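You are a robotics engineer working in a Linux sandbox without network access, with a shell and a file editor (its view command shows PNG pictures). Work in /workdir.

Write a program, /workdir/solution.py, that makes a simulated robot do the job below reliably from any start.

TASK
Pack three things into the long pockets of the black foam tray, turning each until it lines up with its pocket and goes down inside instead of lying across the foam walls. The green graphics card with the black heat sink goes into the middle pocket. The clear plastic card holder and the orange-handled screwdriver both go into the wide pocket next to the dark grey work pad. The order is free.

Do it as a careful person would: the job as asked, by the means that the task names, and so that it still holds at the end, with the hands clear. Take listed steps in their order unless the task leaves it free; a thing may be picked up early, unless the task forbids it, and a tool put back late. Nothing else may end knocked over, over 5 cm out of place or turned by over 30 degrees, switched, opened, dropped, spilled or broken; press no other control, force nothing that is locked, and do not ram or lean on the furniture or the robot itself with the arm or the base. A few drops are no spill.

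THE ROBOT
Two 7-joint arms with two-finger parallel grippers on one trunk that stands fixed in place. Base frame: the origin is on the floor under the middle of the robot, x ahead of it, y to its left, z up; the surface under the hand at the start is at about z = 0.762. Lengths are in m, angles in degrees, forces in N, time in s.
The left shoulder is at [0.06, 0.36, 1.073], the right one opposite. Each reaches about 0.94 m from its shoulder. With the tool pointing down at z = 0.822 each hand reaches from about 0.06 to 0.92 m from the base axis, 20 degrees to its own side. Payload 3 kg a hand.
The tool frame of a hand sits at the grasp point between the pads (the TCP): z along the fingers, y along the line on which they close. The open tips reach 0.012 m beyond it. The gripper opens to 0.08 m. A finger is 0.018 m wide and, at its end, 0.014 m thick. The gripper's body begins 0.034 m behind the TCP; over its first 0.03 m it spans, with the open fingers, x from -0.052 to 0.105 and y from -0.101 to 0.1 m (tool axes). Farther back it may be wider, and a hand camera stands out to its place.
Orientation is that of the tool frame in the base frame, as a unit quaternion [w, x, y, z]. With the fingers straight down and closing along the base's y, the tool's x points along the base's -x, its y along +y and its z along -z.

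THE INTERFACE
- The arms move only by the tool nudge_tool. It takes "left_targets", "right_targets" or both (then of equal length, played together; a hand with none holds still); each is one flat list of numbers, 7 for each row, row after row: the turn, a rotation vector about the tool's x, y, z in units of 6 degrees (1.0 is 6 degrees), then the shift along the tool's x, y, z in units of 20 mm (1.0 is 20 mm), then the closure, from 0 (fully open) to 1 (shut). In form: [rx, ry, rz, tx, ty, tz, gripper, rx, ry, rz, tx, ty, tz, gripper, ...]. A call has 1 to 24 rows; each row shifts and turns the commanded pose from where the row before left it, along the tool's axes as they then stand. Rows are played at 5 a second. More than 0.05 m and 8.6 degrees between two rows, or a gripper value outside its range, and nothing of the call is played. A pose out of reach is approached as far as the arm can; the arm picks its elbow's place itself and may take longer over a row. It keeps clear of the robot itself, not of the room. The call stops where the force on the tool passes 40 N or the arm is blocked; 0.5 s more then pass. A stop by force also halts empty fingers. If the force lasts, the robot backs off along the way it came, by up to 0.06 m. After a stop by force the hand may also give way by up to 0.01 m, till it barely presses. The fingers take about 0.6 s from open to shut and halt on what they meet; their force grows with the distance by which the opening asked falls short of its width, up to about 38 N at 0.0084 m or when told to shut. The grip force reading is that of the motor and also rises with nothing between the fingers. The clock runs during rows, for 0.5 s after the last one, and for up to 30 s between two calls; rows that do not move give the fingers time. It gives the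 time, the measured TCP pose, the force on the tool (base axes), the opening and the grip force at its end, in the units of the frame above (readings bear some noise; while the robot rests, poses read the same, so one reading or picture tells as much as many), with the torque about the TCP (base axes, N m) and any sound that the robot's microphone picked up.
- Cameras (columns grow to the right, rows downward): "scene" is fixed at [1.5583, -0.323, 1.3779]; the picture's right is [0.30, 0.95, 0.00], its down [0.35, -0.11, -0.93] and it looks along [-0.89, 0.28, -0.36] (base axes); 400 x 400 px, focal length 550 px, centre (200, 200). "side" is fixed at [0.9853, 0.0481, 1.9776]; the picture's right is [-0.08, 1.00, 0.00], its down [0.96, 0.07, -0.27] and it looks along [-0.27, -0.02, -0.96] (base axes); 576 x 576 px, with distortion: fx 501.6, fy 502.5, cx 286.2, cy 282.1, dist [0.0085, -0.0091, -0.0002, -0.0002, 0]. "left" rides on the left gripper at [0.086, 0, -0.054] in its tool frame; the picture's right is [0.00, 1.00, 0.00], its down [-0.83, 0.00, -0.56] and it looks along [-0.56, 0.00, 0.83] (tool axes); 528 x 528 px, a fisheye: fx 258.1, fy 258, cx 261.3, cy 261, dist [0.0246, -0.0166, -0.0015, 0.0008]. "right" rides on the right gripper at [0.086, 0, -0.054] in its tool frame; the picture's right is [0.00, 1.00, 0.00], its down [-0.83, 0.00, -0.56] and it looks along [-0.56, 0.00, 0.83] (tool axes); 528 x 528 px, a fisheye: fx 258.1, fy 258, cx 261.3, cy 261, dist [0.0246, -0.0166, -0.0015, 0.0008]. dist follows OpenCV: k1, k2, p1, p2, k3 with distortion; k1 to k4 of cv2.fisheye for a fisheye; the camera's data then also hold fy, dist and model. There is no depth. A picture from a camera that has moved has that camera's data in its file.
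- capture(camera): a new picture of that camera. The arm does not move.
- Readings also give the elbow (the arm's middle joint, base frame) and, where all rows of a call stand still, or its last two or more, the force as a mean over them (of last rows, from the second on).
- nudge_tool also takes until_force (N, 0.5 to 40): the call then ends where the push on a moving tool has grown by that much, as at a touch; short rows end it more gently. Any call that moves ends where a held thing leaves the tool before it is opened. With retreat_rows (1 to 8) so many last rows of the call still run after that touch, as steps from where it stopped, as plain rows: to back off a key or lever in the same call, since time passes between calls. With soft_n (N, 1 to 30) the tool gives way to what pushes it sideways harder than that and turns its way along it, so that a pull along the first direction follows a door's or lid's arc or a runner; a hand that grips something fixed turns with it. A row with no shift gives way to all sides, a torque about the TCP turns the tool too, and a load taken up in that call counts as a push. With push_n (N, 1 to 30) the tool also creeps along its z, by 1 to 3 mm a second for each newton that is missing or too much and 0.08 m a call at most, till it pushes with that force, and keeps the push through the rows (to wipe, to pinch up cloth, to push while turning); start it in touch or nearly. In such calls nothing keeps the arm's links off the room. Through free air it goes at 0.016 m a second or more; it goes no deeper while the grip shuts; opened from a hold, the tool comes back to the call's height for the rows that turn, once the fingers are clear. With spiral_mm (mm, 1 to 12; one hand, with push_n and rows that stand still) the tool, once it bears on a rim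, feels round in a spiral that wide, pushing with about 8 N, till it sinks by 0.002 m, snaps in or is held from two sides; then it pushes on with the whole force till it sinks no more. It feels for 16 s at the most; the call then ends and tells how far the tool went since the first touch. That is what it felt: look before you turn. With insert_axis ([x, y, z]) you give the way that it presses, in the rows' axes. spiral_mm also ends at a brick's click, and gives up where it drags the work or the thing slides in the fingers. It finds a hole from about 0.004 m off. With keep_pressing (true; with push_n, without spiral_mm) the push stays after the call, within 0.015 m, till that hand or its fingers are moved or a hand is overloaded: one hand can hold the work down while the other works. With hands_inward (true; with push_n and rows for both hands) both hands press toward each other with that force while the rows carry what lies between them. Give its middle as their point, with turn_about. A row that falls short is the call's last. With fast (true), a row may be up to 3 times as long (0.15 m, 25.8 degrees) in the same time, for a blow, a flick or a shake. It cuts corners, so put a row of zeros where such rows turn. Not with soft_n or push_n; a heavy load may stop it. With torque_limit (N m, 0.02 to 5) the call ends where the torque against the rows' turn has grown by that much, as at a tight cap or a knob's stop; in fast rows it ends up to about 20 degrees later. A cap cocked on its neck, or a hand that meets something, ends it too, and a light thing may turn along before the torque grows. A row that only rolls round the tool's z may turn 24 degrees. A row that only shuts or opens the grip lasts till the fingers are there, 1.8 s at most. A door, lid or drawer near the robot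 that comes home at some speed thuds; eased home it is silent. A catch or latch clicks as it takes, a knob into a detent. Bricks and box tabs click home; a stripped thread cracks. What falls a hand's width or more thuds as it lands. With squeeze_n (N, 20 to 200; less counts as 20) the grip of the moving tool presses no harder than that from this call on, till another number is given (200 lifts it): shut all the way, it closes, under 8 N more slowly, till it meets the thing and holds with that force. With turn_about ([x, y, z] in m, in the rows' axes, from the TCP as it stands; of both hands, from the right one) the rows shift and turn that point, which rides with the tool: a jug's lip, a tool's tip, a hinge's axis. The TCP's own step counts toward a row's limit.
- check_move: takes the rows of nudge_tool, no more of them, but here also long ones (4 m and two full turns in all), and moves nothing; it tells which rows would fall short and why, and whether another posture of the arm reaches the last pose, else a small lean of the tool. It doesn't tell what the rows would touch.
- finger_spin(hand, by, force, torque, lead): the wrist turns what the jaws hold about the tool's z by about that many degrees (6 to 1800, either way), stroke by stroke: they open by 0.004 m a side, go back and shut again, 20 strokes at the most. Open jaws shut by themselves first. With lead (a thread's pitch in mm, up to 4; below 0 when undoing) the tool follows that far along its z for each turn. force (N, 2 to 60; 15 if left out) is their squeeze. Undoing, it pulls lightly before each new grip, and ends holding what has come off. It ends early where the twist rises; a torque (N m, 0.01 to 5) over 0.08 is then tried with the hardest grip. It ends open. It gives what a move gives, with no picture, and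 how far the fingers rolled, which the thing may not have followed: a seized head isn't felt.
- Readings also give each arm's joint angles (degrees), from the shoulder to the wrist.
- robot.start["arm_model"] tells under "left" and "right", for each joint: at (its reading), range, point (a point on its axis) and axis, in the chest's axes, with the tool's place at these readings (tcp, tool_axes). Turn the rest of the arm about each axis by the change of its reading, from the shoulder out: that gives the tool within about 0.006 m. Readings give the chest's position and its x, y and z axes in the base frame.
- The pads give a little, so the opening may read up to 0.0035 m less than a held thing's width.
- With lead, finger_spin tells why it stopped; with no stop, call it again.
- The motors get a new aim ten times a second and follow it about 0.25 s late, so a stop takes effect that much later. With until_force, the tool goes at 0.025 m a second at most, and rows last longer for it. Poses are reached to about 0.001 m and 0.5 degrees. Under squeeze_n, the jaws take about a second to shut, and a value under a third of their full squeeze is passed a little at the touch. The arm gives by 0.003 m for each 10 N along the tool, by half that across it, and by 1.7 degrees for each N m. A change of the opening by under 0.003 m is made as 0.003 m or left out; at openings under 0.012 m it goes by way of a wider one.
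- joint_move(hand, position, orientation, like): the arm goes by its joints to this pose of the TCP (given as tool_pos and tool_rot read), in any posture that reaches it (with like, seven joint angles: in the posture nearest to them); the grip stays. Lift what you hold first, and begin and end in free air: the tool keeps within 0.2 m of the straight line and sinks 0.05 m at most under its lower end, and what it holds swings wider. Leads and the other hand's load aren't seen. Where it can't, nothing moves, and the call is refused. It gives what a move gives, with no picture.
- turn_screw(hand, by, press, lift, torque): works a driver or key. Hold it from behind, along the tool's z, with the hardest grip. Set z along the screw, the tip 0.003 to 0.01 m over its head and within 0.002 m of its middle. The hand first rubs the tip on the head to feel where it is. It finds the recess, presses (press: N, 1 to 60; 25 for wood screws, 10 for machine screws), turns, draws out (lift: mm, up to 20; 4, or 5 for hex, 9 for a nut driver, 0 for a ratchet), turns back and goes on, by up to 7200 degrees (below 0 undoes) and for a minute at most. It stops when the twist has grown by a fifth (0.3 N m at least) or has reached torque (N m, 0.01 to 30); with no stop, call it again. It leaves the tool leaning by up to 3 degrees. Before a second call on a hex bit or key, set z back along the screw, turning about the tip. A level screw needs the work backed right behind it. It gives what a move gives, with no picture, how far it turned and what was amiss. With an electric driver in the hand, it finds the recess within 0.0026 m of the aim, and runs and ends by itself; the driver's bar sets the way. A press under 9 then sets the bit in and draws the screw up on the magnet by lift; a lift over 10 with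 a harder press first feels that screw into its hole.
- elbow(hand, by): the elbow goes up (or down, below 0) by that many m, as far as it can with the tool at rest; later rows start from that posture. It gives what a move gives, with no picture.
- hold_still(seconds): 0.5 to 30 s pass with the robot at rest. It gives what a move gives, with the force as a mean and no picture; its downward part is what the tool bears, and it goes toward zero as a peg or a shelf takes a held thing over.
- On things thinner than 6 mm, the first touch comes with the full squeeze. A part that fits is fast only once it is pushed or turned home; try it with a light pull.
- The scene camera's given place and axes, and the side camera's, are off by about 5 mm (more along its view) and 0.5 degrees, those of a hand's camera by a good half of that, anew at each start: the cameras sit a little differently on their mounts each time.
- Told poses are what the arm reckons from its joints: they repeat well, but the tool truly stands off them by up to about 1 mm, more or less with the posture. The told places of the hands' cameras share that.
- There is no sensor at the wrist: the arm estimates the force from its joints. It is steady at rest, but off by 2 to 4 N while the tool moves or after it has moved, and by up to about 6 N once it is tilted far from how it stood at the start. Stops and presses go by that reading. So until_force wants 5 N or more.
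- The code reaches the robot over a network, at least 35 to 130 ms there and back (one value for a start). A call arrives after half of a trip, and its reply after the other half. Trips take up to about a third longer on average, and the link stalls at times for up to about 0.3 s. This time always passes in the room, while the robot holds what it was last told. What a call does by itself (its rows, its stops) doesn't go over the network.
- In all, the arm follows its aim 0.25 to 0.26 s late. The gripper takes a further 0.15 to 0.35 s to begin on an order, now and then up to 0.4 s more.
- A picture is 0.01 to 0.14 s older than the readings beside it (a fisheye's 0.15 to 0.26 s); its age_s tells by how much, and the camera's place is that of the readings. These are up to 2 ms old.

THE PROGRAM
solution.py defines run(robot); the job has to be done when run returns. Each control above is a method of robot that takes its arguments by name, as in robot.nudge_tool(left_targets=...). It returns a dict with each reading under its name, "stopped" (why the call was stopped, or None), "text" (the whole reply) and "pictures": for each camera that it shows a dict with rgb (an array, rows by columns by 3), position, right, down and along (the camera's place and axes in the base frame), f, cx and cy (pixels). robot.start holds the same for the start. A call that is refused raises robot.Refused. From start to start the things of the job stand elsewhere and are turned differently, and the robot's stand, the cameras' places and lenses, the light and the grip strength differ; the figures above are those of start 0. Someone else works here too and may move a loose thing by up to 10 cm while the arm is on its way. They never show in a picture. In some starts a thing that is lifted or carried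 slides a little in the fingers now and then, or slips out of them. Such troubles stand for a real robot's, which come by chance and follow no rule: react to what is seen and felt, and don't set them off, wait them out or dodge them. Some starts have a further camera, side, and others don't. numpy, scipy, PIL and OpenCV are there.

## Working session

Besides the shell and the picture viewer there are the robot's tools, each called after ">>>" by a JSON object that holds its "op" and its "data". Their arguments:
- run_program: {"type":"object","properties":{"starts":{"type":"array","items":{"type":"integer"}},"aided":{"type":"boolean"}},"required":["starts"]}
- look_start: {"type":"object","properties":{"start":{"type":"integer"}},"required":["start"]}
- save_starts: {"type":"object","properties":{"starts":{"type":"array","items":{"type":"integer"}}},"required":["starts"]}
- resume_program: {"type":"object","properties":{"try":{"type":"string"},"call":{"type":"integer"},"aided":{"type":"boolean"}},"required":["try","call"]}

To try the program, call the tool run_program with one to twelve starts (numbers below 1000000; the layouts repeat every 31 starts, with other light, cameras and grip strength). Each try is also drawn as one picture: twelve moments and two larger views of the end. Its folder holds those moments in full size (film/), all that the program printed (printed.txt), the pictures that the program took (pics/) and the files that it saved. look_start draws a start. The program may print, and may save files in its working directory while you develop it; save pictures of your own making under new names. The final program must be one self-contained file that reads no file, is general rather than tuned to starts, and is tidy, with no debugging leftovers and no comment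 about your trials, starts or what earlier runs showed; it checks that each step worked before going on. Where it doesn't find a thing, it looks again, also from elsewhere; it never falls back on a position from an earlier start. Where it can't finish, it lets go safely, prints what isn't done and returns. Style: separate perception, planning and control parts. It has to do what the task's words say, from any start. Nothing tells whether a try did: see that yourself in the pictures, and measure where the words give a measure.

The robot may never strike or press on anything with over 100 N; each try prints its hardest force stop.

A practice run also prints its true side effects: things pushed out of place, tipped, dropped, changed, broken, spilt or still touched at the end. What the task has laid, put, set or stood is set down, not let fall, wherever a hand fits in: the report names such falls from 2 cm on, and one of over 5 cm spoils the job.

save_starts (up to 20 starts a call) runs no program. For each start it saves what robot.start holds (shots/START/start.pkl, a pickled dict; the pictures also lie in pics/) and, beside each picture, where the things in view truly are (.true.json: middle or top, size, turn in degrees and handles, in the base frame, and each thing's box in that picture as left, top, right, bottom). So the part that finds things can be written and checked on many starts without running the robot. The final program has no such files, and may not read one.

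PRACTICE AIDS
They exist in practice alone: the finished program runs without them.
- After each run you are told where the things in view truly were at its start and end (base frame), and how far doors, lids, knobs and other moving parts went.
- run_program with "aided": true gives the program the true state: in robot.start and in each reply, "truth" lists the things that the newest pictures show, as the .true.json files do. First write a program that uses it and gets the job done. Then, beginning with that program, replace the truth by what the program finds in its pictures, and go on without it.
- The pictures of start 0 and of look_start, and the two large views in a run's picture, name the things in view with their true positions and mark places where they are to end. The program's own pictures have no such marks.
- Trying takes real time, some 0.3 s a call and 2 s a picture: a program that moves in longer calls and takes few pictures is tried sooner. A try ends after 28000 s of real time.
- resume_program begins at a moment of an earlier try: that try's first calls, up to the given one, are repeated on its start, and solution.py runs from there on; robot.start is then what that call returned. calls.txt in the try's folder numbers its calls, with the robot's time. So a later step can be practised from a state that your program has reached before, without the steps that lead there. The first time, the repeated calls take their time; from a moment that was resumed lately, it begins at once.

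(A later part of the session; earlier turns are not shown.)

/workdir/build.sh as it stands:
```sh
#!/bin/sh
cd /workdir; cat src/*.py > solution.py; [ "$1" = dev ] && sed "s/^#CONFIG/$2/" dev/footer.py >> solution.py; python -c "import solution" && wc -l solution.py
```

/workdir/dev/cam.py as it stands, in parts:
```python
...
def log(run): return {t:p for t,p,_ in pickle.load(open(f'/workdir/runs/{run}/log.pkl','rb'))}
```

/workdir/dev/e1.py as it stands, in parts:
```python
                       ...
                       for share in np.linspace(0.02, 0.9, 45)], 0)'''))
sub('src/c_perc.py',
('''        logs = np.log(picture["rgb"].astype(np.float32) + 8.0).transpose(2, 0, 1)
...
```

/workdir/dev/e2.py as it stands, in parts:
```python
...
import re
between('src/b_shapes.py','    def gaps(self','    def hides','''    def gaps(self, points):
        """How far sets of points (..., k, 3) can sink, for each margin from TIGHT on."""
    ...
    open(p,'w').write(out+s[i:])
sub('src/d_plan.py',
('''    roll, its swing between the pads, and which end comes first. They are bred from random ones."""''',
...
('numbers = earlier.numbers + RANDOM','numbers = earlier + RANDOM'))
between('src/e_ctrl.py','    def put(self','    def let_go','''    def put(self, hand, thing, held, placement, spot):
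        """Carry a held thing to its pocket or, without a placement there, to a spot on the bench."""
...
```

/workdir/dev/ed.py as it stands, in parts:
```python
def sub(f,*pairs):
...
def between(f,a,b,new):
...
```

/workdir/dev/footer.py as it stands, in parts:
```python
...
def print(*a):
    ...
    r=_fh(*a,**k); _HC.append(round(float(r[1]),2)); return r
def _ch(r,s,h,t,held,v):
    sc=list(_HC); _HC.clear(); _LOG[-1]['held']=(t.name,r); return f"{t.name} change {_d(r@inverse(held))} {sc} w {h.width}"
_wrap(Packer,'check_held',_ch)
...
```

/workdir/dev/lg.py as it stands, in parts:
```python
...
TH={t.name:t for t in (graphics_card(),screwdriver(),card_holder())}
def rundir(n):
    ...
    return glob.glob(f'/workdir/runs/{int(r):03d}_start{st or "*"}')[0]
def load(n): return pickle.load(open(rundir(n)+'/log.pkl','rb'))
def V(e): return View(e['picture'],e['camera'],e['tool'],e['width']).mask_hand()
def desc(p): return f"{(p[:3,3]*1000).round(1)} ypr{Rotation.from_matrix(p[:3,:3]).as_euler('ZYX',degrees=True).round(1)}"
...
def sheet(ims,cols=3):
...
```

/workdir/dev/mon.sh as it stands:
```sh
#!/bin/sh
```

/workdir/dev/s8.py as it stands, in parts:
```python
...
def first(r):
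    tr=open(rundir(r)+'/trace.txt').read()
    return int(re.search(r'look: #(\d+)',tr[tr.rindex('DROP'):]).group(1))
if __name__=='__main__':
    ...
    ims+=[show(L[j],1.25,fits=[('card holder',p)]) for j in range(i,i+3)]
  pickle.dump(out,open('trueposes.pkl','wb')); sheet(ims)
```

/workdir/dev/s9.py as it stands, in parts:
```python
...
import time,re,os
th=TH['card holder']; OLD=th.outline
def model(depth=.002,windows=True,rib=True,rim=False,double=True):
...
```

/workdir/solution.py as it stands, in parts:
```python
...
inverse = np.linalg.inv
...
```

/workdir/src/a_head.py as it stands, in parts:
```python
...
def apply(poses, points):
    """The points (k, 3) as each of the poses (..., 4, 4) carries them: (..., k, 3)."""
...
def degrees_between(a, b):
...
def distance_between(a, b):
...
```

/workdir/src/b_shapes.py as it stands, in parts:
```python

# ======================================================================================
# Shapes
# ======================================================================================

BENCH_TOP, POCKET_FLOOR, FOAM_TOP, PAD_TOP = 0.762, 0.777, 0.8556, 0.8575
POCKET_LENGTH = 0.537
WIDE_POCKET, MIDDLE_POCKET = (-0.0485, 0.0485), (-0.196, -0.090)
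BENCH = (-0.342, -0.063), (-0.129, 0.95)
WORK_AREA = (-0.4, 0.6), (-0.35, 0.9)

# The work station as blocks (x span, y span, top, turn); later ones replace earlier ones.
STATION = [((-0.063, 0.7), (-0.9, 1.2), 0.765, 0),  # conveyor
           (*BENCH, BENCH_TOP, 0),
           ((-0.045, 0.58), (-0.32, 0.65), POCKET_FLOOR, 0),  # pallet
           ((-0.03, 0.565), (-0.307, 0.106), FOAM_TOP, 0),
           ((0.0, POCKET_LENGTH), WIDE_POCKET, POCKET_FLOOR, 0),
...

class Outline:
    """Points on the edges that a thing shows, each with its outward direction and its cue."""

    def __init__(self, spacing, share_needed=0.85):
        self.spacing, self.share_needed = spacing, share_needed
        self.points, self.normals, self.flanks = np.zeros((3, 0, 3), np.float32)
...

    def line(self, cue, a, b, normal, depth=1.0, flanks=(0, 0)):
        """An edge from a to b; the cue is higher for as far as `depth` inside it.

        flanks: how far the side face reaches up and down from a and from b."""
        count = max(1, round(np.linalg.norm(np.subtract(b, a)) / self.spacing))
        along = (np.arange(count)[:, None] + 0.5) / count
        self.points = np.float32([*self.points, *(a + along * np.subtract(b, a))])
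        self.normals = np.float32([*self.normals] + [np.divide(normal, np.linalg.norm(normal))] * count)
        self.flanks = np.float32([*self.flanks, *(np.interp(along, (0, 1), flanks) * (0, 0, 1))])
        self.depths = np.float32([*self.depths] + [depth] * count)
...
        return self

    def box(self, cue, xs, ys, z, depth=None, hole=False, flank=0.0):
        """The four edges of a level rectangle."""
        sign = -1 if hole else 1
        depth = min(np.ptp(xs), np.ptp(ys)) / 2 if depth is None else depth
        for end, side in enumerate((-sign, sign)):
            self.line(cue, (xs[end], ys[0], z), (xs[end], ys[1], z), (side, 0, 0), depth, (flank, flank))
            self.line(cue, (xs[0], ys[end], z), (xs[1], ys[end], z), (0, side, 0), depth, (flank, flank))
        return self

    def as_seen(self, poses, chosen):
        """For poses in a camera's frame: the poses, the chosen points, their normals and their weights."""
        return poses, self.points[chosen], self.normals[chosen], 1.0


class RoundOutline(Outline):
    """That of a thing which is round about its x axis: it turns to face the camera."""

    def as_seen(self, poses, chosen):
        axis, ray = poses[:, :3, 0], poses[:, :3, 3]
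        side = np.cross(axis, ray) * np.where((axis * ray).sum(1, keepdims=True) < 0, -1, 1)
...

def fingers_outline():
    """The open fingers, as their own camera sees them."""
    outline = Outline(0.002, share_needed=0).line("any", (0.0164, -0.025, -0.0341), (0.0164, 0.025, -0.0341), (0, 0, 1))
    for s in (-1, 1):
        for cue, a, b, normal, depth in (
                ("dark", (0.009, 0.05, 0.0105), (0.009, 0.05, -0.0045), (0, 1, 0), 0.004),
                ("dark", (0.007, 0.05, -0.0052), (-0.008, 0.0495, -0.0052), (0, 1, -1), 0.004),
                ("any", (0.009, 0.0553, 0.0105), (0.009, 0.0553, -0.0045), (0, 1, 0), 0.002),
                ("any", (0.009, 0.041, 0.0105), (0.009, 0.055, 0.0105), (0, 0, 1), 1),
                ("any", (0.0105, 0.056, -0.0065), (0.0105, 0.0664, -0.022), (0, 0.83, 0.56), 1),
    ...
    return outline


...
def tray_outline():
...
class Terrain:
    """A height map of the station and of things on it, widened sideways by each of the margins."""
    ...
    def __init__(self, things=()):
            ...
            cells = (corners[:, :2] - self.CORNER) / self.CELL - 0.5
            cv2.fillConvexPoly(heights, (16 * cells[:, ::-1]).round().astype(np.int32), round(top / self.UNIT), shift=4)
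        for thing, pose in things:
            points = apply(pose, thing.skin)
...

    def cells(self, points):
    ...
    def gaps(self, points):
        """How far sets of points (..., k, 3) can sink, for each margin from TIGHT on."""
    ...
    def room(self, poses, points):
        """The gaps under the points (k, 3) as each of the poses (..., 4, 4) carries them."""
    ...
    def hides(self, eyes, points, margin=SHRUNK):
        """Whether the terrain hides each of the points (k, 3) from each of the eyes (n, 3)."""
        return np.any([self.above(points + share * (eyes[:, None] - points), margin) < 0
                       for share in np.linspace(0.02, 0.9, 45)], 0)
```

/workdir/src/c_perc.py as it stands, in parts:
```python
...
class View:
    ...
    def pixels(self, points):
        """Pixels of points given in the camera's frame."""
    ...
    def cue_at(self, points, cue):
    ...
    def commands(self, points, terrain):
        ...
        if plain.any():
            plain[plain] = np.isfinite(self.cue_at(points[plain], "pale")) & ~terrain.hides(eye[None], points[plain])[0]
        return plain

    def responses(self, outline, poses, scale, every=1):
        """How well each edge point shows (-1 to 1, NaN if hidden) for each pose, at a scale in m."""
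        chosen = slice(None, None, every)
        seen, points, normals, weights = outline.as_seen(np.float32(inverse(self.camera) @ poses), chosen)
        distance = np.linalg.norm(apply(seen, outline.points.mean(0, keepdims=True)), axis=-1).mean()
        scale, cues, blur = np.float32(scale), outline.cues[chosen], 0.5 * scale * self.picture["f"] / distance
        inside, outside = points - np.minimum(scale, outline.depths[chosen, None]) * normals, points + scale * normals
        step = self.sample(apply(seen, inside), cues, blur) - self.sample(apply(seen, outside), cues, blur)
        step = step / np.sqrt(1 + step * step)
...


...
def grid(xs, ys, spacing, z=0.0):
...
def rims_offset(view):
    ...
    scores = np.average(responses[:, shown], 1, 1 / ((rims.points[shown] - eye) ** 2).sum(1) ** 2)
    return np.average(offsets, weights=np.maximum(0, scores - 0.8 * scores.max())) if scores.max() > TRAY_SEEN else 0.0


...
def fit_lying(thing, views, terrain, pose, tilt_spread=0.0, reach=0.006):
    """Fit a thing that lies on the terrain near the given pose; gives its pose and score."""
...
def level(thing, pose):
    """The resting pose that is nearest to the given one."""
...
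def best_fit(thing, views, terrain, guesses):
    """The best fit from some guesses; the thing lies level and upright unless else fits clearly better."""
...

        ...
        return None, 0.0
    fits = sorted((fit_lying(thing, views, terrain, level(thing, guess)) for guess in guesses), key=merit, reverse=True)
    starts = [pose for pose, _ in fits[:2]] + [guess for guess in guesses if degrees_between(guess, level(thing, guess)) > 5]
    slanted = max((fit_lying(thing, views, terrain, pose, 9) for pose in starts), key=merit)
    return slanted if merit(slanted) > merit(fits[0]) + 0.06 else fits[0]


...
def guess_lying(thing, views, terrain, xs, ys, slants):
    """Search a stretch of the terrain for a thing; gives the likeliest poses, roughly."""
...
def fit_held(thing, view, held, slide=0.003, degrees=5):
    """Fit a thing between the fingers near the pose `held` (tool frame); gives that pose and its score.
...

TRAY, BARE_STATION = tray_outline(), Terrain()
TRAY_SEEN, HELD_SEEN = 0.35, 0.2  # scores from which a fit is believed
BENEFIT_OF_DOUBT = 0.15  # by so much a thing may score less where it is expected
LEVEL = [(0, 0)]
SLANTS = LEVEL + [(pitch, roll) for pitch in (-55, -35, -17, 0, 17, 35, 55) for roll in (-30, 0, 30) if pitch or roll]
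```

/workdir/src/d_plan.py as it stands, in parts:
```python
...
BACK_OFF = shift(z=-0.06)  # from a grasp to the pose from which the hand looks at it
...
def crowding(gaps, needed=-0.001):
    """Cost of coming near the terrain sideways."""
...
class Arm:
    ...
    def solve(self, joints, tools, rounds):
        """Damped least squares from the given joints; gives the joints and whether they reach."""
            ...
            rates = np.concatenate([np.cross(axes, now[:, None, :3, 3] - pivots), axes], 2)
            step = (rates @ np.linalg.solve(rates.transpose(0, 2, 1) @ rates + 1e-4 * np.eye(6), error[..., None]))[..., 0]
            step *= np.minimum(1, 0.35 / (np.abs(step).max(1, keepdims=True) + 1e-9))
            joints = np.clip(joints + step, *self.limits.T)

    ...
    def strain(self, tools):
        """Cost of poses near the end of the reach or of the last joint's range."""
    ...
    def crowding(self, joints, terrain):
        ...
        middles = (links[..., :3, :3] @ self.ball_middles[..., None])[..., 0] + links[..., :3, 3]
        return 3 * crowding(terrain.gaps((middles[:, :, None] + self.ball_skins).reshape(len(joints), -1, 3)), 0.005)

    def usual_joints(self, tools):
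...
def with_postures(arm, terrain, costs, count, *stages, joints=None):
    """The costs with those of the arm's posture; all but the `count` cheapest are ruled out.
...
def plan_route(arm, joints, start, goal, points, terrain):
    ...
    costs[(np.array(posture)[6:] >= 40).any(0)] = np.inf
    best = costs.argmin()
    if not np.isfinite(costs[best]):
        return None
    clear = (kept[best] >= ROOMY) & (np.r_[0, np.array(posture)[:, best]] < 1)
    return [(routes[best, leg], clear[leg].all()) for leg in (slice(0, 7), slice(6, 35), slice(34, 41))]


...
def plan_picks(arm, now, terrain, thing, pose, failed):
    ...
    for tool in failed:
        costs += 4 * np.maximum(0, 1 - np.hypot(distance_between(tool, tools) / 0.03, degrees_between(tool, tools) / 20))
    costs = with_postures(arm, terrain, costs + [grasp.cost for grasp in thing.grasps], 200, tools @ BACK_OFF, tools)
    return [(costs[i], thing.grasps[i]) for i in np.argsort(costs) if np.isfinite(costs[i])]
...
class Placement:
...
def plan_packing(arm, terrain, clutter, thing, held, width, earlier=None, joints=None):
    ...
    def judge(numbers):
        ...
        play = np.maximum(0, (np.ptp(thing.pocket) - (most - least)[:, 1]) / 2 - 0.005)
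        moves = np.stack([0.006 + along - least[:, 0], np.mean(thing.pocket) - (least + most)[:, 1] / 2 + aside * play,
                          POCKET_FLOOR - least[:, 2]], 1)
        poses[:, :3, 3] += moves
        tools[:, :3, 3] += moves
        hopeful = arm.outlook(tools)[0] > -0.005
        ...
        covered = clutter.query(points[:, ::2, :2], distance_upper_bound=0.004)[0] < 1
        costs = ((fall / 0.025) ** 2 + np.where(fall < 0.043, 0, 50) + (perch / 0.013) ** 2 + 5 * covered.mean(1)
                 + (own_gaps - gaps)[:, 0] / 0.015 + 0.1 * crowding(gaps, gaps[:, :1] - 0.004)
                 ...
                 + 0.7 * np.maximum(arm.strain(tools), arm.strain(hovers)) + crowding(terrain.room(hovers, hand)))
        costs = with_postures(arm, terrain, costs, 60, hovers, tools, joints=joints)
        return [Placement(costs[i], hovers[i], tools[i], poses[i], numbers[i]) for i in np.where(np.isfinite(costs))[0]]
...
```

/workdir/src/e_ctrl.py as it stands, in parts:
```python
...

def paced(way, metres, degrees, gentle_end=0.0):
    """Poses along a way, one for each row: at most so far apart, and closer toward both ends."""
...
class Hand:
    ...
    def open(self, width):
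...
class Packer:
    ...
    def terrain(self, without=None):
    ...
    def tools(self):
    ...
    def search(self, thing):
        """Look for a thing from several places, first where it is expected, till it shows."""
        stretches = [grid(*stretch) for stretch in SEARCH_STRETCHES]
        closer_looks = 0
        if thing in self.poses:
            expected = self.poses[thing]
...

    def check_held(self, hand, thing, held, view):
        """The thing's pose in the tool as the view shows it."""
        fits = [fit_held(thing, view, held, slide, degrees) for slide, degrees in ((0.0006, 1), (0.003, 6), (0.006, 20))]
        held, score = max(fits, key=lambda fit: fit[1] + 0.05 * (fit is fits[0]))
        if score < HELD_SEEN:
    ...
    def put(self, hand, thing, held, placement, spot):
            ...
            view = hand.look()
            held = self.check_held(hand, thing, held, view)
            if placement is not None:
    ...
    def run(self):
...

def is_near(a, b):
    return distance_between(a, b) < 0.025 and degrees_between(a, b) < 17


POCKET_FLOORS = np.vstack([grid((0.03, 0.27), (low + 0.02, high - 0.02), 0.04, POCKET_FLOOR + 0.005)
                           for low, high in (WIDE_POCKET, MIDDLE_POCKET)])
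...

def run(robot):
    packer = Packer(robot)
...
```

```bash
cd /workdir/dev && cat > s10.py <<'E'
from lg import *
import time,re
from s9 import model,th,OLD
TP=pickle.load(open('trueposes.pkl','rb'))
def first(r):
    tr=open(rundir(r)+'/trace.txt').read()
    return int(re.search(r'look: #(\d+)',tr[tr.rindex('DROP'):]).group(1))
STEEP=LEVEL+[(p,r) for p in (-62,-48,-33,-17,0,17,33,48,62) for r in (-30,0,30) if p or r]
for r,tp in TP.items():
    L=load(r); i=first(r); print(r,desc(tp))
    for j in range(i,i+3):
        v=V(L[j]); terr=Terrain([(TH[n],p) for n,p in L[j]['poses'].items() if n!='card holder'])
        for n,o in (('old',OLD),('full',model()),('solid',model(windows=False,rib=False))):
            th.outline=o; t=time.process_time()
            p,s=best_fit(th,[v],terr,guess_lying(th,[v],terr,*(tp[:2,3:]+(-.12,.15)),STEEP))
            q,sq=fit_lying(th,[v],terr,tp,5,.002)
            print('  ',j,n,'found',round(float(s),2),None if p is None else (round(distance_between(p,tp)*1000),round(degrees_between(p,tp))),'at truth',round(float(sq),2),round(distance_between(q,tp)*1000),round(degrees_between(q,tp)),round(time.process_time()-t,1),flush=True)
E
python s10.py
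```

```text
16.21 [-48.9  79.5 823.8] ypr[ -2.6 -60.9  10. ]
   12 old found 0.42 (120, 102) at truth 0.19 5 7 5.4
   12 full found 0.41 (120, 102) at truth 0.35 5 7 7.3
   12 solid found 0.58 (155, 63) at truth 0.35 4 6 6.0
   13 old found 0.43 (130, 179) at truth 0.37 2 5 5.4
   13 full found 0.54 (3, 3) at truth 0.54 3 3 7.4
   13 solid found 0.58 (23, 178) at truth 0.59 3 3 6.3
   14 old found 0.5 (48, 61) at truth 0.33 4 5 5.4
   14 full found 0.48 (48, 61) at truth 0.44 4 5 7.1
   14 solid found 0.57 (109, 61) at truth 0.49 4 3 6.4
16.10 [-51.7  84.5 819.5] ypr[-37.9 -53.3  36.4]
   13 old found 0.41 (90, 172) at truth 0.19 1 12 5.8
   13 full found 0.44 (51, 36) at truth 0.32 1 12 7.5
   13 solid found 0.51 (112, 112) at truth 0.44 3 10 6.1
   14 old found 0.46 (1, 8) at truth 0.49 1 3 5.8
   14 full found 0.61 (2, 3) at truth 0.62 2 2 7.2
   14 solid found 0.65 (2, 5) at truth 0.68 1 3 5.8
   15 old found 0.43 (174, 110) at truth 0.2 3 5 4.6
   15 full found 0.4 (133, 164) at truth 0.28 2 7 6.0
   15 solid found 0.54 (110, 64) at truth 0.41 9 13 4.7
15.3 [  6.2 -12.  858.6] ypr[-97.7 -53.2 -57.5]
   15 old found 0.48 (113, 85) at truth 0.3 5 7 5.2
   15 full found 0.47 (23, 119) at truth 0.43 9 2 7.8
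   15 solid found 0.56 (70, 119) at truth 0.58 10 2 6.8
   16 old found 0.51 (125, 155) at truth 0.26 11 13 6.3
   16 full found 0.4 (44, 75) at truth 0.48 10 4 8.1
   16 solid found 0.54 (133, 53) at truth 0.58 9 4 6.5
   17 old found 0.51 (135, 92) at truth 0.29 9 9 5.4
   17 full found 0.5 (61, 176) at truth 0.64 12 7 8.5
   17 solid found 0.64 (83, 115) at truth 0.78 10 2 7.1
```

```bash
cd /workdir/dev && cat > e3.py <<'E'
from ed import *
between('src/b_shapes.py','class Outline:','def fingers_outline','''class Outline:
    """Points on the edges that a thing shows, each with its outward direction and its cue."""

    def __init__(self, spacing, share_needed=0.85):
        self.spacing = spacing
        self.share_needed = share_needed  # of the points that must be in view for a full score
        self.points, self.normals = np.zeros((2, 0, 3), np.float32)
        self.depths, self.cues = np.zeros(0, np.float32), np.zeros(0, str)

    def line(self, cue, a, b, normal, depth=1.0):
        """An edge from a to b; the cue is higher for as far as `depth` inside it."""
        count = max(1, round(np.linalg.norm(np.subtract(b, a)) / self.spacing))
        along = (np.arange(count)[:, None] + 0.5) / count
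        self.points = np.float32([*self.points, *(a + along * np.subtract(b, a))])
        self.normals = np.float32([*self.normals] + [np.divide(normal, np.linalg.norm(normal))] * count)
        self.depths = np.float32([*self.depths] + [depth] * count)
        self.cues = np.append(self.cues, [cue] * count)
        return self

    def box(self, cue, xs, ys, z, depth=None, hole=False):
        """The four edges of a level rectangle."""
        sign = -1 if hole else 1
        depth = min(np.ptp(xs), np.ptp(ys)) / 2 if depth is None else depth
        for end, side in enumerate((-sign, sign)):
            self.line(cue, (xs[end], ys[0], z), (xs[end], ys[1], z), (side, 0, 0), depth)
            self.line(cue, (xs[0], ys[end], z), (xs[1], ys[end], z), (0, side, 0), depth)
        return self

    def as_seen(self, poses):
        """For poses of the thing in a camera's frame: those of the outline, and how much each counts."""
        return poses, 1.0


class RoundOutline(Outline):
    """That of a thing which is round about its x axis: it turns to face the camera."""

    def as_seen(self, poses):
        axis, ray = poses[:, :3, 0], poses[:, :3, 3]
        side = np.cross(axis, ray) * np.where((axis * ray).sum(1, keepdims=True) < 0, -1, 1)
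        across = np.linalg.norm(side, axis=1, keepdims=True) + 1e-9
        poses[:, :3, 1], poses[:, :3, 2] = side / across, np.cross(axis, side / across)
        return poses, np.minimum(1, 1.8 * across / np.linalg.norm(ray, axis=1, keepdims=True))


''')
sub('src/b_shapes.py',
('''    outline = Outline(0.002, share_needed=0).line("any", (0.0164, -0.025, -0.0341), (0.0164, 0.025, -0.0341), (0, 0, 1))
''','''    outline = Outline(0.002, share_needed=0)
    outline.line("any", (0.0164, -0.025, -0.0341), (0.0164, 0.025, -0.0341), (0, 0, 1))
'''),
('''            cv2.fillConvexPoly(heights, (16 * cells[:, ::-1]).round().astype(np.int32), round(top / self.UNIT), shift=4)
''','''            cv2.fillConvexPoly(heights, np.int32(np.round(16 * cells[:, ::-1])), round(top / self.UNIT), shift=4)
'''),
('''                       for share in np.linspace(0.02, 0.9, 45)], 0)
''','''                       for share in np.linspace(0.02, 0.9, 45)], 0)


BARE_STATION = Terrain()
TRAY = tray_outline()
'''))
sub('src/c_perc.py',
('''        chosen = slice(None, None, every)
        seen, points, normals, weights = outline.as_seen(np.float32(inverse(self.camera) @ poses), chosen)
''','''        points, normals, depths, cues = (values[::every] for values in
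                                         (outline.points, outline.normals, outline.depths, outline.cues))
        seen, weights = outline.as_seen(np.float32(inverse(self.camera) @ poses))
'''),
('''        scale, cues, blur = np.float32(scale), outline.cues[chosen], 0.5 * scale * self.picture["f"] / distance
        inside, outside = points - np.minimum(scale, outline.depths[chosen, None]) * normals, points + scale * normals
''','''        scale, blur = np.float32(scale), 0.5 * scale * self.picture["f"] / distance
        inside, outside = points - np.minimum(scale, depths[:, None]) * normals, points + scale * normals
'''),
('''

TRAY, BARE_STATION = tray_outline(), Terrain()
TRAY_SEEN, HELD_SEEN = 0.35, 0.2  # scores from which a fit is believed
BENEFIT_OF_DOUBT = 0.15  # by so much a thing may score less where it is expected
LEVEL = [(0, 0)]
SLANTS = LEVEL + [(pitch, roll) for pitch in (-55, -35, -17, 0, 17, 35, 55) for roll in (-30, 0, 30) if pitch or roll]
''',''),
('''# ======================================================================================

class View:''','''# ======================================================================================
# Outlines are projected into the pictures and scored, from -1 to 1, by the steps of their cues.

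TRAY_SEEN, HELD_SEEN = 0.35, 0.2  # scores from which a fit is believed
BENEFIT_OF_DOUBT = 0.15  # by so much a thing may score less where it is expected
LEVEL = [(0, 0)]  # pitches and rolls at which a lying thing is looked for
SLANTS = LEVEL + [slant for slant in itertools.product((-55, -35, -17, 0, 17, 35, 55), (-30, 0, 30)) if any(slant)]


class View:'''),
('''    starts = [pose for pose, _ in fits[:2]] + [guess for guess in guesses if degrees_between(guess, level(thing, guess)) > 5]
''','''    starts = [pose for pose, _ in fits[:2]]
    starts += [guess for guess in guesses if degrees_between(guess, level(thing, guess)) > 5]
'''),
('''    fits = sorted((fit_lying(thing, views, terrain, level(thing, guess)) for guess in guesses), key=merit, reverse=True)
''','''    fits = [fit_lying(thing, views, terrain, level(thing, guess)) for guess in guesses]
    fits.sort(key=merit, reverse=True)
'''),
('''    return np.average(offsets, weights=np.maximum(0, scores - 0.8 * scores.max())) if scores.max() > TRAY_SEEN else 0.0
''','''    if scores.max() < TRAY_SEEN:
        return 0.0
    return np.average(offsets, weights=np.maximum(0, scores - 0.8 * scores.max()))
'''),
('''            plain[plain] = np.isfinite(self.cue_at(points[plain], "pale")) & ~terrain.hides(eye[None], points[plain])[0]
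''','''            near = points[plain]
            plain[plain] = np.isfinite(self.cue_at(near, "pale")) & ~terrain.hides(eye[None], near)[0]
'''))
between('src/e_ctrl.py','def is_near(a, b)','def run(robot)','')
sub('src/e_ctrl.py',
('''# ======================================================================================

class Trouble''','''# ======================================================================================

POCKET_FLOORS = np.vstack([grid((0.03, 0.27), (low + 0.02, high - 0.02), 0.04, POCKET_FLOOR + 0.005)
                           for low, high in (WIDE_POCKET, MIDDLE_POCKET)])
# Where a lost thing is looked for, one look for each.
SEARCH_STRETCHES = [grid((-0.3, -0.05), (-0.1, 0.2), 0.05, BENCH_TOP + 0.01),
                    grid((-0.3, -0.05), (0.2, 0.5), 0.05, BENCH_TOP + 0.01),
                    grid((-0.3, -0.05), (0.5, 0.7), 0.05, BENCH_TOP + 0.01),
                    grid((0.0, 0.3), (-0.2, 0.14), 0.05, FOAM_TOP),
                    grid((0.03, 0.3), (-0.17, -0.11), 0.03, POCKET_FLOOR + 0.01),
                    grid((0.03, 0.3), (-0.03, 0.03), 0.03, POCKET_FLOOR + 0.01),
                    grid((-0.02, 0.05), (0.12, 0.45), 0.05, PAD_TOP + 0.01)]


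class Trouble'''),
('''def paced(way''','''def is_near(a, b):
    return distance_between(a, b) < 0.025 and degrees_between(a, b) < 17


def paced(way'''),
('''        stretches = [grid(*stretch) for stretch in SEARCH_STRETCHES]
        closer_looks = 0
''','''        stretches, closer_looks = list(SEARCH_STRETCHES), 0
'''),
('''        fits = [fit_held(thing, view, held, slide, degrees) for slide, degrees in ((0.0006, 1), (0.003, 6), (0.006, 20))]
''','''        fits = [fit_held(thing, view, held, *leeway) for leeway in ((0.0006, 1), (0.003, 6), (0.006, 20))]
'''),
('def check_held(self, hand, thing, held, view)','def check_held(self, thing, held, view)'),
('self.check_held(hand, thing, held, view)','self.check_held(thing, held, view)'))
sub('dev/footer.py',('def _ch(r,s,h,t,held,v):','def _ch(r,s,t,held,v):'),('{sc} w {h.width}"','{sc} w {v.width}"'))
sub('src/d_plan.py',
('''            step = (rates @ np.linalg.solve(rates.transpose(0, 2, 1) @ rates + 1e-4 * np.eye(6), error[..., None]))[..., 0]
''','''            damped = rates.transpose(0, 2, 1) @ rates + 1e-4 * np.eye(6)
            step = (rates @ np.linalg.solve(damped, error[..., None]))[..., 0]
'''),
('''        return 3 * crowding(terrain.gaps((middles[:, :, None] + self.ball_skins).reshape(len(joints), -1, 3)), 0.005)
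''','''        skins = (middles[:, :, None] + self.ball_skins).reshape(len(joints), -1, 3)
        return 3 * crowding(terrain.gaps(skins), 0.005)
'''),
('''        costs += 4 * np.maximum(0, 1 - np.hypot(distance_between(tool, tools) / 0.03, degrees_between(tool, tools) / 20))
''','''        unlike = np.hypot(distance_between(tool, tools) / 0.03, degrees_between(tool, tools) / 20)
        costs += 4 * np.maximum(0, 1 - unlike)
'''),
('''    best = costs.argmin()
    return Placement(costs[best], tools[best] @ BACK_OFF, tools[best], spots[best]) if np.isfinite(costs[best]) else None
''','''    best = costs.argmin()
    if not np.isfinite(costs[best]):
        return None
    return Placement(costs[best], tools[best] @ BACK_OFF, tools[best], spots[best])
'''))
between('src/d_plan.py','        costs = ((fall / 0.025)','        costs = with_postures(arm, terrain, costs, 60, hovers','''        costs = sum([(fall / 0.025) ** 2 + np.where(fall < 0.043, 0, 50),
                     (perch / 0.013) ** 2 + 5 * covered.mean(1),
                     (own_gaps - gaps)[:, 0] / 0.015,  # how far it is held off what it is to lie on
                     0.1 * crowding(gaps, gaps[:, :1] - 0.004) + crowding(terrain.room(hovers, hand)),
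                     4 * numbers[:, 0] + ((numbers[:, 1:6] / (2, 10, 30, 16, 45)) ** 2).sum(1),
                     0.7 * np.maximum(arm.strain(tools), arm.strain(hovers))])
''')
sub('src/d_plan.py',
('''        moves = np.stack([0.006 + along - least[:, 0], np.mean(thing.pocket) - (least + most)[:, 1] / 2 + aside * play,
                          POCKET_FLOOR - least[:, 2]], 1)
''','''        moves = np.stack([0.006 + along - least[:, 0],
                          np.mean(thing.pocket) - (least + most)[:, 1] / 2 + aside * play,
                          POCKET_FLOOR - least[:, 2]], 1)
'''))
E
python e3.py && cd .. && ./build.sh && awk 'length>120{print FILENAME":"FNR": "length}' src/*.py; python -m pyflakes solution.py 2>&1 | head; ./build.sh dev; nohup dev/mon.sh 200 > dev/mon.txt 2>&1 &
```

```text
1599 solution.py
python3.13: No module named pyflakes
1703 solution.py
```

>>> {"op": "run_program", "data": {"starts": [112,113,114,115,116,117,118,119,120,135,136,141]}}

```text
start 112: the program ran to its end; ended at 291 s after 127 calls; force stops 0; side effects: none; picture: runs/018_start112/film.png
truly, at the start (base frame, m): graphics card middle [0.618, 0.092, 0.77], turned -135.0 degrees; foam tray cable pocket top [0.781, -0.423, 0.777], turned -135.0 degrees; cross screwdriver middle [0.904, -0.164, 0.871], turned -47.0 degrees; foam tray screw pocket top [0.883, -0.322, 0.777], turned -135.0 degrees; clear card holder middle [0.816, 0.159, 0.784], turned -104.0 degrees; side panel middle [0.634, -0.464, 0.935], turned 45.0 degrees; wide drive power plug middle [0.678, -0.341, 0.78], turned 52.0 degrees; data plug middle [0.744, -0.33, 0.78], turned 50.0 degrees; drive power cable middle [0.73, -0.389, 0.779]; card slot cover middle [0.93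, -0.017, 0.921], turned -132.0 degrees
truly, at the end (base frame, m): graphics card middle [0.648, -0.302, 0.788], turned 134.0 degrees; foam tray cable pocket top [0.781, -0.423, 0.777], turned -135.0 degrees; cross screwdriver middle [0.809, -0.207, 0.79], turned -39.0 degrees; foam tray screw pocket top [0.883, -0.322, 0.777], turned -135.0 degrees; clear card holder middle [0.837, -0.281, 0.804], turned 46.0 degrees; side panel middle [0.634, -0.464, 0.935], turned 45.0 degrees
truly, parts that move: fan rotor turns from 0 (shut) to 360 (open) degrees: -0 at the start, -0 to -0 on the way, -0 at the end; processor fan rotor turns from 0 (shut) to 360 (open) degrees: -0 at the start, -0 to -0 on the way, -0 at the end; power supply fan rotor turns from 0 (shut) to 360 (open) degrees: 0 at the start, 0 to 0 on the way, 0 at the end
   stop c79: in row 7 (right hand): the held thing left the tool; the commanded pose  F [0.5, 0.2, 0.5] w 0.0 z 0.918
Trouble with the card holder: it has slipped.
   stop c95: in row 5 (right hand): the held thing left the tool; the commanded pose  F [0.5, -0.6, -2.0] w 0.0 z 0.9201
Trouble with the card holder: it has slipped.
All three things are packed.
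time 290.9 calls 127 cpu 58

start 113: the program ran to its end; ended at 222 s after 90 calls; force stops 0; side effects: none; picture: runs/018_start113/film.png
truly, at the start (base frame, m): graphics card middle [0.654, 0.128, 0.77], turned -135.0 degrees; foam tray cable pocket top [0.816, -0.388, 0.777], turned -135.0 degrees; cross screwdriver middle [0.94, -0.128, 0.871], turned -47.0 degrees; foam tray screw pocket top [0.918, -0.286, 0.777], turned -135.0 degrees; clear card holder middle [0.753, 0.226, 0.784], turned -55.0 degrees; side panel middle [0.67, -0.429, 0.935], turned 45.0 degrees; wide drive power plug middle [0.713, -0.306, 0.78], turned 52.0 degrees
truly, at the end (base frame, m): graphics card middle [0.683, -0.259, 0.788], turned 135.0 degrees; foam tray cable pocket top [0.816, -0.388, 0.777], turned -135.0 degrees; cross screwdriver middle [0.847, -0.173, 0.791], turned -39.0 degrees; foam tray screw pocket top [0.918, -0.286, 0.777], turned -135.0 degrees; clear card holder middle [0.865, -0.249, 0.804], turned -136.0 degrees; side panel middle [0.67, -0.429, 0.935], turned 45.0 degrees
truly, parts that move: fan rotor turns from 0 (shut) to 360 (open) degrees: -0 at the start, -0 to -0 on the way, -0 at the end; processor fan rotor turns from 0 (shut) to 360 (open) degrees: -0 at the start, -0 to -0 on the way, -0 at the end
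All three things are packed.
time 222.0 calls 90 cpu 45

start 114: the program ran to its end; ended at 186 s after 74 calls; force stops 0; side effects: none; picture: runs/018_start114/film.png
truly, at the start (base frame, m): graphics card middle [0.583, 0.057, 0.77], turned -135.0 degrees; foam tray cable pocket top [0.746, -0.458, 0.777], turned -135.0 degrees; cross screwdriver middle [0.869, -0.199, 0.871], turned -47.0 degrees; foam tray screw pocket top [0.847, -0.357, 0.777], turned -135.0 degrees; clear card holder middle [0.705, 0.09, 0.784], turned -122.0 degrees; side panel middle [0.599, -0.499, 0.935], turned 45.0 degrees; wide drive power plug middle [0.643, -0.377, 0.78], turned 52.0 degrees; drive power cable middle [0.694, -0.425, 0.779]; data plug middle [0.708, -0.365, 0.78], turned 50.0 degrees; narrow supply plug middle [0.746, -0.433, 0.78], turned -46.0 degrees
truly, at the end (base frame, m): graphics card middle [0.615, -0.326, 0.788], turned 135.0 degrees; foam tray cable pocket top [0.746, -0.458, 0.777], turned -135.0 degrees; cross screwdriver middle [0.743, -0.266, 0.793], turned -57.0 degrees; foam tray screw pocket top [0.847, -0.357, 0.777], turned -135.0 degrees; clear card holder middle [0.807, -0.312, 0.804], turned -142.0 degrees; side panel middle [0.599, -0.499, 0.935], turned 45.0 degrees
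truly, parts that move: fan rotor turns from 0 (shut) to 360 (open) degrees: -0 at the start, -0 to -0 on the way, -0 at the end; processor fan rotor turns from 0 (shut) to 360 (open) degrees: -0 at the start, -0 to -0 on the way, -0 at the end; power supply fan rotor turns from 0 (shut) to 360 (open) degrees: 0 at the start, 0 to 0 on the way, 0 at the end
All three things are packed.
time 186.4 calls 74 cpu 43

start 115: the program ran to its end; ended at 241 s after 93 calls; force stops 0; side effects: none; picture: runs/018_start115/film.png
truly, at the start (base frame, m): graphics card middle [0.618, 0.163, 0.77], turned -135.0 degrees; foam tray cable pocket top [0.781, -0.352, 0.777], turned -135.0 degrees; cross screwdriver middle [0.904, -0.093, 0.871], turned -47.0 degrees; foam tray screw pocket top [0.882, -0.251, 0.777], turned -135.0 degrees; clear card holder middle [0.845, 0.291, 0.784], turned 26.0 degrees; side panel middle [0.634, -0.393, 0.935], turned 45.0 degrees; wide drive power plug middle [0.678, -0.271, 0.78], turned 52.0 degrees; drive power cable middle [0.73, -0.319, 0.779]; data plug middle [0.744, -0.259, 0.78], turned 50.0 degrees; card slot cover middle [0.93, 0.054, 0.921], turned -132.0 degrees; narrow supply plug middle [0.782, -0.327, 0.78], turned -46.0 degrees; data plug middle [0.81, -0.366, 0.78], turned -10.0 degrees; fan plug middle [0.808, -0.135, 0.78], turned 42.0 degrees; data cable middle [0.817, -0.371, 0.779]
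truly, at the end (base frame, m): graphics card middle [0.642, -0.227, 0.788], turned 135.0 degrees; foam tray cable pocket top [0.781, -0.352, 0.777], turned -135.0 degrees; cross screwdriver middle [0.815, -0.147, 0.794], turned -46.0 degrees; foam tray screw pocket top [0.882, -0.251, 0.777], turned -135.0 degrees; clear card holder middle [0.779, -0.159, 0.807], turned 46.0 degrees; side panel middle [0.634, -0.393, 0.935], turned 45.0 degrees
truly, parts that move: fan rotor turns from 0 (shut) to 360 (open) degrees: -0 at the start, -0 to -0 on the way, -0 at the end; processor fan rotor turns from 0 (shut) to 360 (open) degrees: -0 at the start, -0 to -0 on the way, -0 at the end; power supply fan rotor turns from 0 (shut) to 360 (open) degrees: 0 at the start, 0 to 0 on the way, 0 at the end
All three things are packed.
time 240.6 calls 93 cpu 48

start 116: the program ran to its end; ended at 259 s after 105 calls; force stops 0; side effects: none; picture: runs/018_start116/film.png
truly, at the start (base frame, m): graphics card middle [0.654, 0.128, 0.77], turned -135.0 degrees; foam tray cable pocket top [0.816, -0.388, 0.777], turned -135.0 degrees; cross screwdriver middle [0.94, -0.128, 0.871], turned -47.0 degrees; foam tray screw pocket top [0.918, -0.286, 0.777], turned -135.0 degrees; clear card holder middle [0.788, 0.211, 0.784], turned 88.0 degrees; side panel middle [0.67, -0.429, 0.935], turned 45.0 degrees; wide drive power plug middle [0.713, -0.306, 0.78], turned 52.0 degrees
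truly, at the end (base frame, m): graphics card middle [0.681, -0.267, 0.788], turned 135.0 degrees; foam tray cable pocket top [0.816, -0.388, 0.777], turned -135.0 degrees; cross screwdriver middle [0.833, -0.191, 0.791], turned -50.0 degrees; foam tray screw pocket top [0.918, -0.286, 0.777], turned -135.0 degrees; clear card holder middle [0.88, -0.256, 0.808], turned -136.0 degrees; side panel middle [0.67, -0.429, 0.935], turned 45.0 degrees
truly, parts that move: fan rotor turns from 0 (shut) to 360 (open) degrees: -0 at the start, -0 to -0 on the way, -0 at the end; processor fan rotor turns from 0 (shut) to 360 (open) degrees: -0 at the start, -0 to -0 on the way, -0 at the end
Trouble with the card holder: it does not sit in the fingers as it should.
All three things are packed.
time 258.5 calls 105 cpu 49

start 117: the program ran to its end; ended at 224 s after 90 calls; force stops 0; side effects: none; picture: runs/018_start117/film.png
truly, at the start (base frame, m): graphics card middle [0.689, 0.092, 0.77], turned -135.0 degrees; foam tray cable pocket top [0.852, -0.423, 0.777], turned -135.0 degrees; cross screwdriver middle [0.975, -0.164, 0.871], turned -47.0 degrees; foam tray screw pocket top [0.953, -0.322, 0.777], turned -135.0 degrees; clear card holder middle [0.801, 0.215, 0.784], turned 21.0 degrees; side panel middle [0.705, -0.464, 0.935], turned 45.0 degrees
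truly, at the end (base frame, m): graphics card middle [0.713, -0.296, 0.788], turned 134.0 degrees; foam tray cable pocket top [0.852, -0.423, 0.777], turned -135.0 degrees; cross screwdriver middle [0.859, -0.245, 0.792], turned -54.0 degrees; foam tray screw pocket top [0.953, -0.322, 0.777], turned -135.0 degrees; clear card holder middle [0.915, -0.283, 0.804], turned -143.0 degrees; side panel middle [0.705, -0.464, 0.935], turned 45.0 degrees
truly, parts that move: fan rotor turns from 0 (shut) to 360 (open) degrees: -0 at the start, -0 to -0 on the way, -0 at the end; processor fan rotor turns from 0 (shut) to 360 (open) degrees: -0 at the start, -0 to -0 on the way, -0 at the end; power supply fan rotor turns from 0 (shut) to 360 (open) degrees: 0 at the start, 0 to 0 on the way, 0 at the end
All three things are packed.
time 223.7 calls 90 cpu 39

start 118: the program ran to its end; ended at 257 s after 107 calls; force stops 0; side effects: none; picture: runs/018_start118/film.png
truly, at the start (base frame, m): graphics card middle [0.689, 0.092, 0.77], turned -135.0 degrees; foam tray cable pocket top [0.852, -0.423, 0.777], turned -135.0 degrees; cross screwdriver middle [0.975, -0.164, 0.871], turned -47.0 degrees; foam tray screw pocket top [0.953, -0.322, 0.777], turned -135.0 degrees; clear card holder middle [0.766, 0.239, 0.784], turned -131.0 degrees; side panel middle [0.705, -0.464, 0.935], turned 45.0 degrees; wide drive power plug middle [0.749, -0.342, 0.78], turned 52.0 degrees; drive power cable middle [0.8, -0.389, 0.779]; data plug middle [0.814, -0.33, 0.78], turned 50.0 degrees
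truly, at the end (base frame, m): graphics card middle [0.718, -0.304, 0.788], turned 113.0 degrees; foam tray cable pocket top [0.852, -0.423, 0.777], turned -135.0 degrees; cross screwdriver middle [0.876, -0.244, 0.789], turned -46.0 degrees; foam tray screw pocket top [0.953, -0.322, 0.777], turned -135.0 degrees; clear card holder middle [0.919, -0.289, 0.812], turned -139.0 degrees; side panel middle [0.705, -0.464, 0.935], turned 45.0 degrees
truly, parts that move: fan rotor turns from 0 (shut) to 360 (open) degrees: -0 at the start, -0 to -0 on the way, -0 at the end; processor fan rotor turns from 0 (shut) to 360 (open) degrees: -0 at the start, -0 to -0 on the way, -0 at the end; power supply fan rotor turns from 0 (shut) to 360 (open) degrees: 0 at the start, 0 to 0 on the way, 0 at the end
   stop c77: in row 5 (right hand): the held thing left the tool; the commanded pose  F [-0.3, 0.0, -0.3] w 0.0 z 0.9165
Trouble with the card holder: it has slipped.
All three things are packed.
time 257.4 calls 107 cpu 43

start 119: the program ran to its end; ended at 248 s after 99 calls; force stops 0; side effects: none; picture: runs/018_start119/film.png
truly, at the start (base frame, m): graphics card middle [0.618, 0.092, 0.77], turned -135.0 degrees; foam tray cable pocket top [0.781, -0.423, 0.777], turned -135.0 degrees; cross screwdriver middle [0.904, -0.164, 0.871], turned -47.0 degrees; foam tray screw pocket top [0.883, -0.322, 0.777], turned -135.0 degrees; clear card holder middle [0.853, 0.196, 0.784], turned 30.0 degrees; side panel middle [0.634, -0.464, 0.935], turned 45.0 degrees; card slot cover middle [0.93, -0.017, 0.921], turned -132.0 degrees; wide drive power plug middle [0.678, -0.341, 0.78], turned 52.0 degrees; data plug middle [0.744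, -0.33, 0.78], turned 50.0 degrees
truly, at the end (base frame, m): graphics card middle [0.644, -0.294, 0.788], turned 136.0 degrees; foam tray cable pocket top [0.781, -0.423, 0.777], turned -135.0 degrees; cross screwdriver middle [0.793, -0.245, 0.788], turned -48.0 degrees; foam tray screw pocket top [0.883, -0.322, 0.777], turned -135.0 degrees; clear card holder middle [0.853, -0.296, 0.808], turned -133.0 degrees; side panel middle [0.634, -0.464, 0.935], turned 45.0 degrees
truly, parts that move: fan rotor turns from 0 (shut) to 360 (open) degrees: -0 at the start, -0 to -0 on the way, -0 at the end; processor fan rotor turns from 0 (shut) to 360 (open) degrees: -0 at the start, -0 to -0 on the way, -0 at the end; power supply fan rotor turns from 0 (shut) to 360 (open) degrees: 0 at the start, 0 to 0 on the way, 0 at the end
Trouble with the card holder: it is no longer where it was.
All three things are packed.
time 248.1 calls 99 cpu 58

start 120: the program ran to its end; ended at 237 s after 101 calls; force stops 0; side effects: none; picture: runs/018_start120/film.png
truly, at the start (base frame, m): graphics card middle [0.583, 0.128, 0.77], turned -135.0 degrees; foam tray cable pocket top [0.746, -0.388, 0.777], turned -135.0 degrees; cross screwdriver middle [0.869, -0.128, 0.871], turned -47.0 degrees; foam tray screw pocket top [0.847, -0.286, 0.777], turned -135.0 degrees; clear card holder middle [0.734, 0.331, 0.784], turned 49.0 degrees; side panel middle [0.599, -0.429, 0.935], turned 45.0 degrees; wide drive power plug middle [0.643, -0.306, 0.78], turned 52.0 degrees; data plug middle [0.708, -0.294, 0.78], turned 50.0 degrees; drive power cable middle [0.694, -0.354, 0.779]; fan plug middle [0.772, -0.17, 0.78], turned 42.0 degrees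; narrow supply plug middle [0.746, -0.363, 0.78], turned -46.0 degrees
truly, at the end (base frame, m): graphics card middle [0.606, -0.261, 0.788], turned 136.0 degrees; foam tray cable pocket top [0.746, -0.388, 0.777], turned -135.0 degrees; cross screwdriver middle [0.736, -0.222, 0.789], turned 135.0 degrees; foam tray screw pocket top [0.847, -0.286, 0.777], turned -135.0 degrees; clear card holder middle [0.706, -0.151, 0.806], turned -138.0 degrees; side panel middle [0.599, -0.429, 0.935], turned 45.0 degrees
truly, parts that move: fan rotor turns from 0 (shut) to 360 (open) degrees: -0 at the start, -0 to -0 on the way, -0 at the end; processor fan rotor turns from 0 (shut) to 360 (open) degrees: -0 at the start, -0 to -0 on the way, -0 at the end; power supply fan rotor turns from 0 (shut) to 360 (open) degrees: 0 at the start, 0 to 0 on the way, 0 at the end
   stop c67: in row 13 (left hand): the held thing left the tool; the commanded pose  F [-0.5, 2.6, 0.1] w 0.0 z 0.9146
Trouble with the card holder: it has slipped.
All three things are packed.
time 236.6 calls 101 cpu 44

start 135: the program ran to its end; ended at 237 s after 94 calls; force stops 0; side effects: none; picture: runs/018_start135/film.png
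truly, at the start (base frame, m): graphics card middle [0.618, 0.092, 0.77], turned -135.0 degrees; foam tray cable pocket top [0.781, -0.423, 0.777], turned -135.0 degrees; cross screwdriver middle [0.904, -0.164, 0.871], turned -47.0 degrees; foam tray screw pocket top [0.883, -0.322, 0.777], turned -135.0 degrees; clear card holder middle [0.727, 0.283, 0.784], turned 132.0 degrees; side panel middle [0.634, -0.464, 0.935], turned 45.0 degrees; wide drive power plug middle [0.678, -0.341, 0.78], turned 52.0 degrees; data plug middle [0.744, -0.33, 0.78], turned 50.0 degrees; drive power cable middle [0.73, -0.389, 0.779]; narrow supply plug middle [0.782, -0.398, 0.78], turned -46.0 degrees; fan plug middle [0.808, -0.205, 0.78], turned 42.0 degrees; data plug middle [0.81, -0.436, 0.78], turned -10.0 degrees; data cable middle [0.817, -0.441, 0.779]; fan lead middle [0.879, -0.277, 0.778]
truly, at the end (base frame, m): graphics card middle [0.644, -0.294, 0.788], turned 136.0 degrees; foam tray cable pocket top [0.781, -0.423, 0.777], turned -135.0 degrees; cross screwdriver middle [0.807, -0.218, 0.79], turned -32.0 degrees; foam tray screw pocket top [0.883, -0.322, 0.777], turned -135.0 degrees; clear card holder middle [0.835, -0.28, 0.803], turned 49.0 degrees; side panel middle [0.634, -0.464, 0.935], turned 45.0 degrees
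truly, parts that move: fan rotor turns from 0 (shut) to 360 (open) degrees: -0 at the start, -0 to -0 on the way, -0 at the end; processor fan rotor turns from 0 (shut) to 360 (open) degrees: -0 at the start, -0 to -0 on the way, -0 at the end; power supply fan rotor turns from 0 (shut) to 360 (open) degrees: 0 at the start, 0 to 0 on the way, 0 at the end
All three things are packed.
time 236.5 calls 94 cpu 48

start 136: the program ran to its end; ended at 261 s after 105 calls; force stops 0; side effects: none; picture: runs/018_start136/film.png
truly, at the start (base frame, m): graphics card middle [0.618, 0.163, 0.77], turned -135.0 degrees; foam tray cable pocket top [0.781, -0.352, 0.777], turned -135.0 degrees; cross screwdriver middle [0.904, -0.093, 0.871], turned -47.0 degrees; foam tray screw pocket top [0.883, -0.251, 0.777], turned -135.0 degrees; clear card holder middle [0.814, 0.226, 0.784], turned 153.0 degrees; side panel middle [0.634, -0.393, 0.935], turned 45.0 degrees; wide drive power plug middle [0.678, -0.271, 0.78], turned 52.0 degrees; card slot cover middle [0.93, 0.054, 0.921], turned -132.0 degrees; data plug middle [0.744, -0.259, 0.78], turned 50.0 degrees; drive power cable middle [0.73, -0.319, 0.779]
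truly, at the end (base frame, m): graphics card middle [0.646, -0.222, 0.788], turned 135.0 degrees; foam tray cable pocket top [0.781, -0.352, 0.777], turned -135.0 degrees; cross screwdriver middle [0.807, -0.129, 0.788], turned -39.0 degrees; foam tray screw pocket top [0.883, -0.251, 0.777], turned -135.0 degrees; clear card holder middle [0.785, -0.161, 0.807], turned 45.0 degrees; side panel middle [0.634, -0.393, 0.935], turned 45.0 degrees
truly, parts that move: fan rotor turns from 0 (shut) to 360 (open) degrees: -0 at the start, -0 to -0 on the way, -0 at the end; processor fan rotor turns from 0 (shut) to 360 (open) degrees: -0 at the start, -0 to -0 on the way, -0 at the end; power supply fan rotor turns from 0 (shut) to 360 (open) degrees: 0 at the start, 0 to 0 on the way, 0 at the end
   stop c59: in row 8 (left hand): the held thing left the tool; the commanded pose i F [-1.3, -0.6, -0.9] w 0.0 z 0.8319
Trouble with the card holder: it has slipped.
All three things are packed.
time 260.7 calls 105 cpu 60

start 141: the program ran to its end; ended at 225 s after 89 calls; force stops 0; side effects: none; picture: runs/018_start141/film.png
truly, at the start (base frame, m): graphics card middle [0.583, 0.057, 0.77], turned -135.0 degrees; foam tray cable pocket top [0.746, -0.459, 0.777], turned -135.0 degrees; cross screwdriver middle [0.869, -0.199, 0.871], turned -47.0 degrees; foam tray screw pocket top [0.847, -0.357, 0.777], turned -135.0 degrees; clear card holder middle [0.779, 0.163, 0.784], turned 105.0 degrees; side panel middle [0.599, -0.499, 0.935], turned 45.0 degrees; wide drive power plug middle [0.643, -0.377, 0.78], turned 52.0 degrees; data plug middle [0.708, -0.365, 0.78], turned 50.0 degrees; drive power cable middle [0.694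, -0.425, 0.779]
truly, at the end (base frame, m): graphics card middle [0.609, -0.331, 0.788], turned 135.0 degrees; foam tray cable pocket top [0.746, -0.459, 0.777], turned -135.0 degrees; cross screwdriver middle [0.775, -0.256, 0.79], turned -32.0 degrees; foam tray screw pocket top [0.847, -0.357, 0.777], turned -135.0 degrees; clear card holder middle [0.817, -0.333, 0.801], turned 46.0 degrees; side panel middle [0.599, -0.499, 0.935], turned 45.0 degrees
truly, parts that move: fan rotor turns from 0 (shut) to 360 (open) degrees: -0 at the start, -0 to -0 on the way, -0 at the end; processor fan rotor turns from 0 (shut) to 360 (open) degrees: -0 at the start, -0 to -0 on the way, -0 at the end; power supply fan rotor turns from 0 (shut) to 360 (open) degrees: 0 at the start, 0 to 0 on the way, 0 at the end
All three things are packed.
time 225.3 calls 89 cpu 48
```

```bash
cd /workdir/dev && cat > ends.py <<'E'
from lg import *
def rect(e,z=.785,xs=(-0.03,0.42),ys=(-0.215,0.07),k=1100):
    v=V(e); X,Y=np.meshgrid(np.arange(xs[0],xs[1],1/k),np.arange(ys[1],ys[0],-1/k))
    P=np.stack([X,Y,np.full_like(X,z)],-1).reshape(-1,3)
    px=v.pixels(apply(inverse(v.camera),P)).reshape(*X.shape,2)
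    im=cv2.remap(e['picture']['rgb'],px,None,cv2.INTER_CUBIC); return (255*(im/255)**.75).astype(np.uint8)
ims=[]
for d in sorted(glob.glob(f'/workdir/runs/{int(sys.argv[1]):03d}_*')):
    if not os.path.exists(d+'/log.pkl'): continue
    im=rect(pickle.load(open(d+'/log.pkl','rb'))[-1]); cv2.putText(im,d.split('start')[1],(5,20),0,.6,(255,255,0),1); ims.append(im)
sheet(ims,4)
E
sed -i '1a import os' ends.py; python ends.py 18
```

```text
(no output)
```

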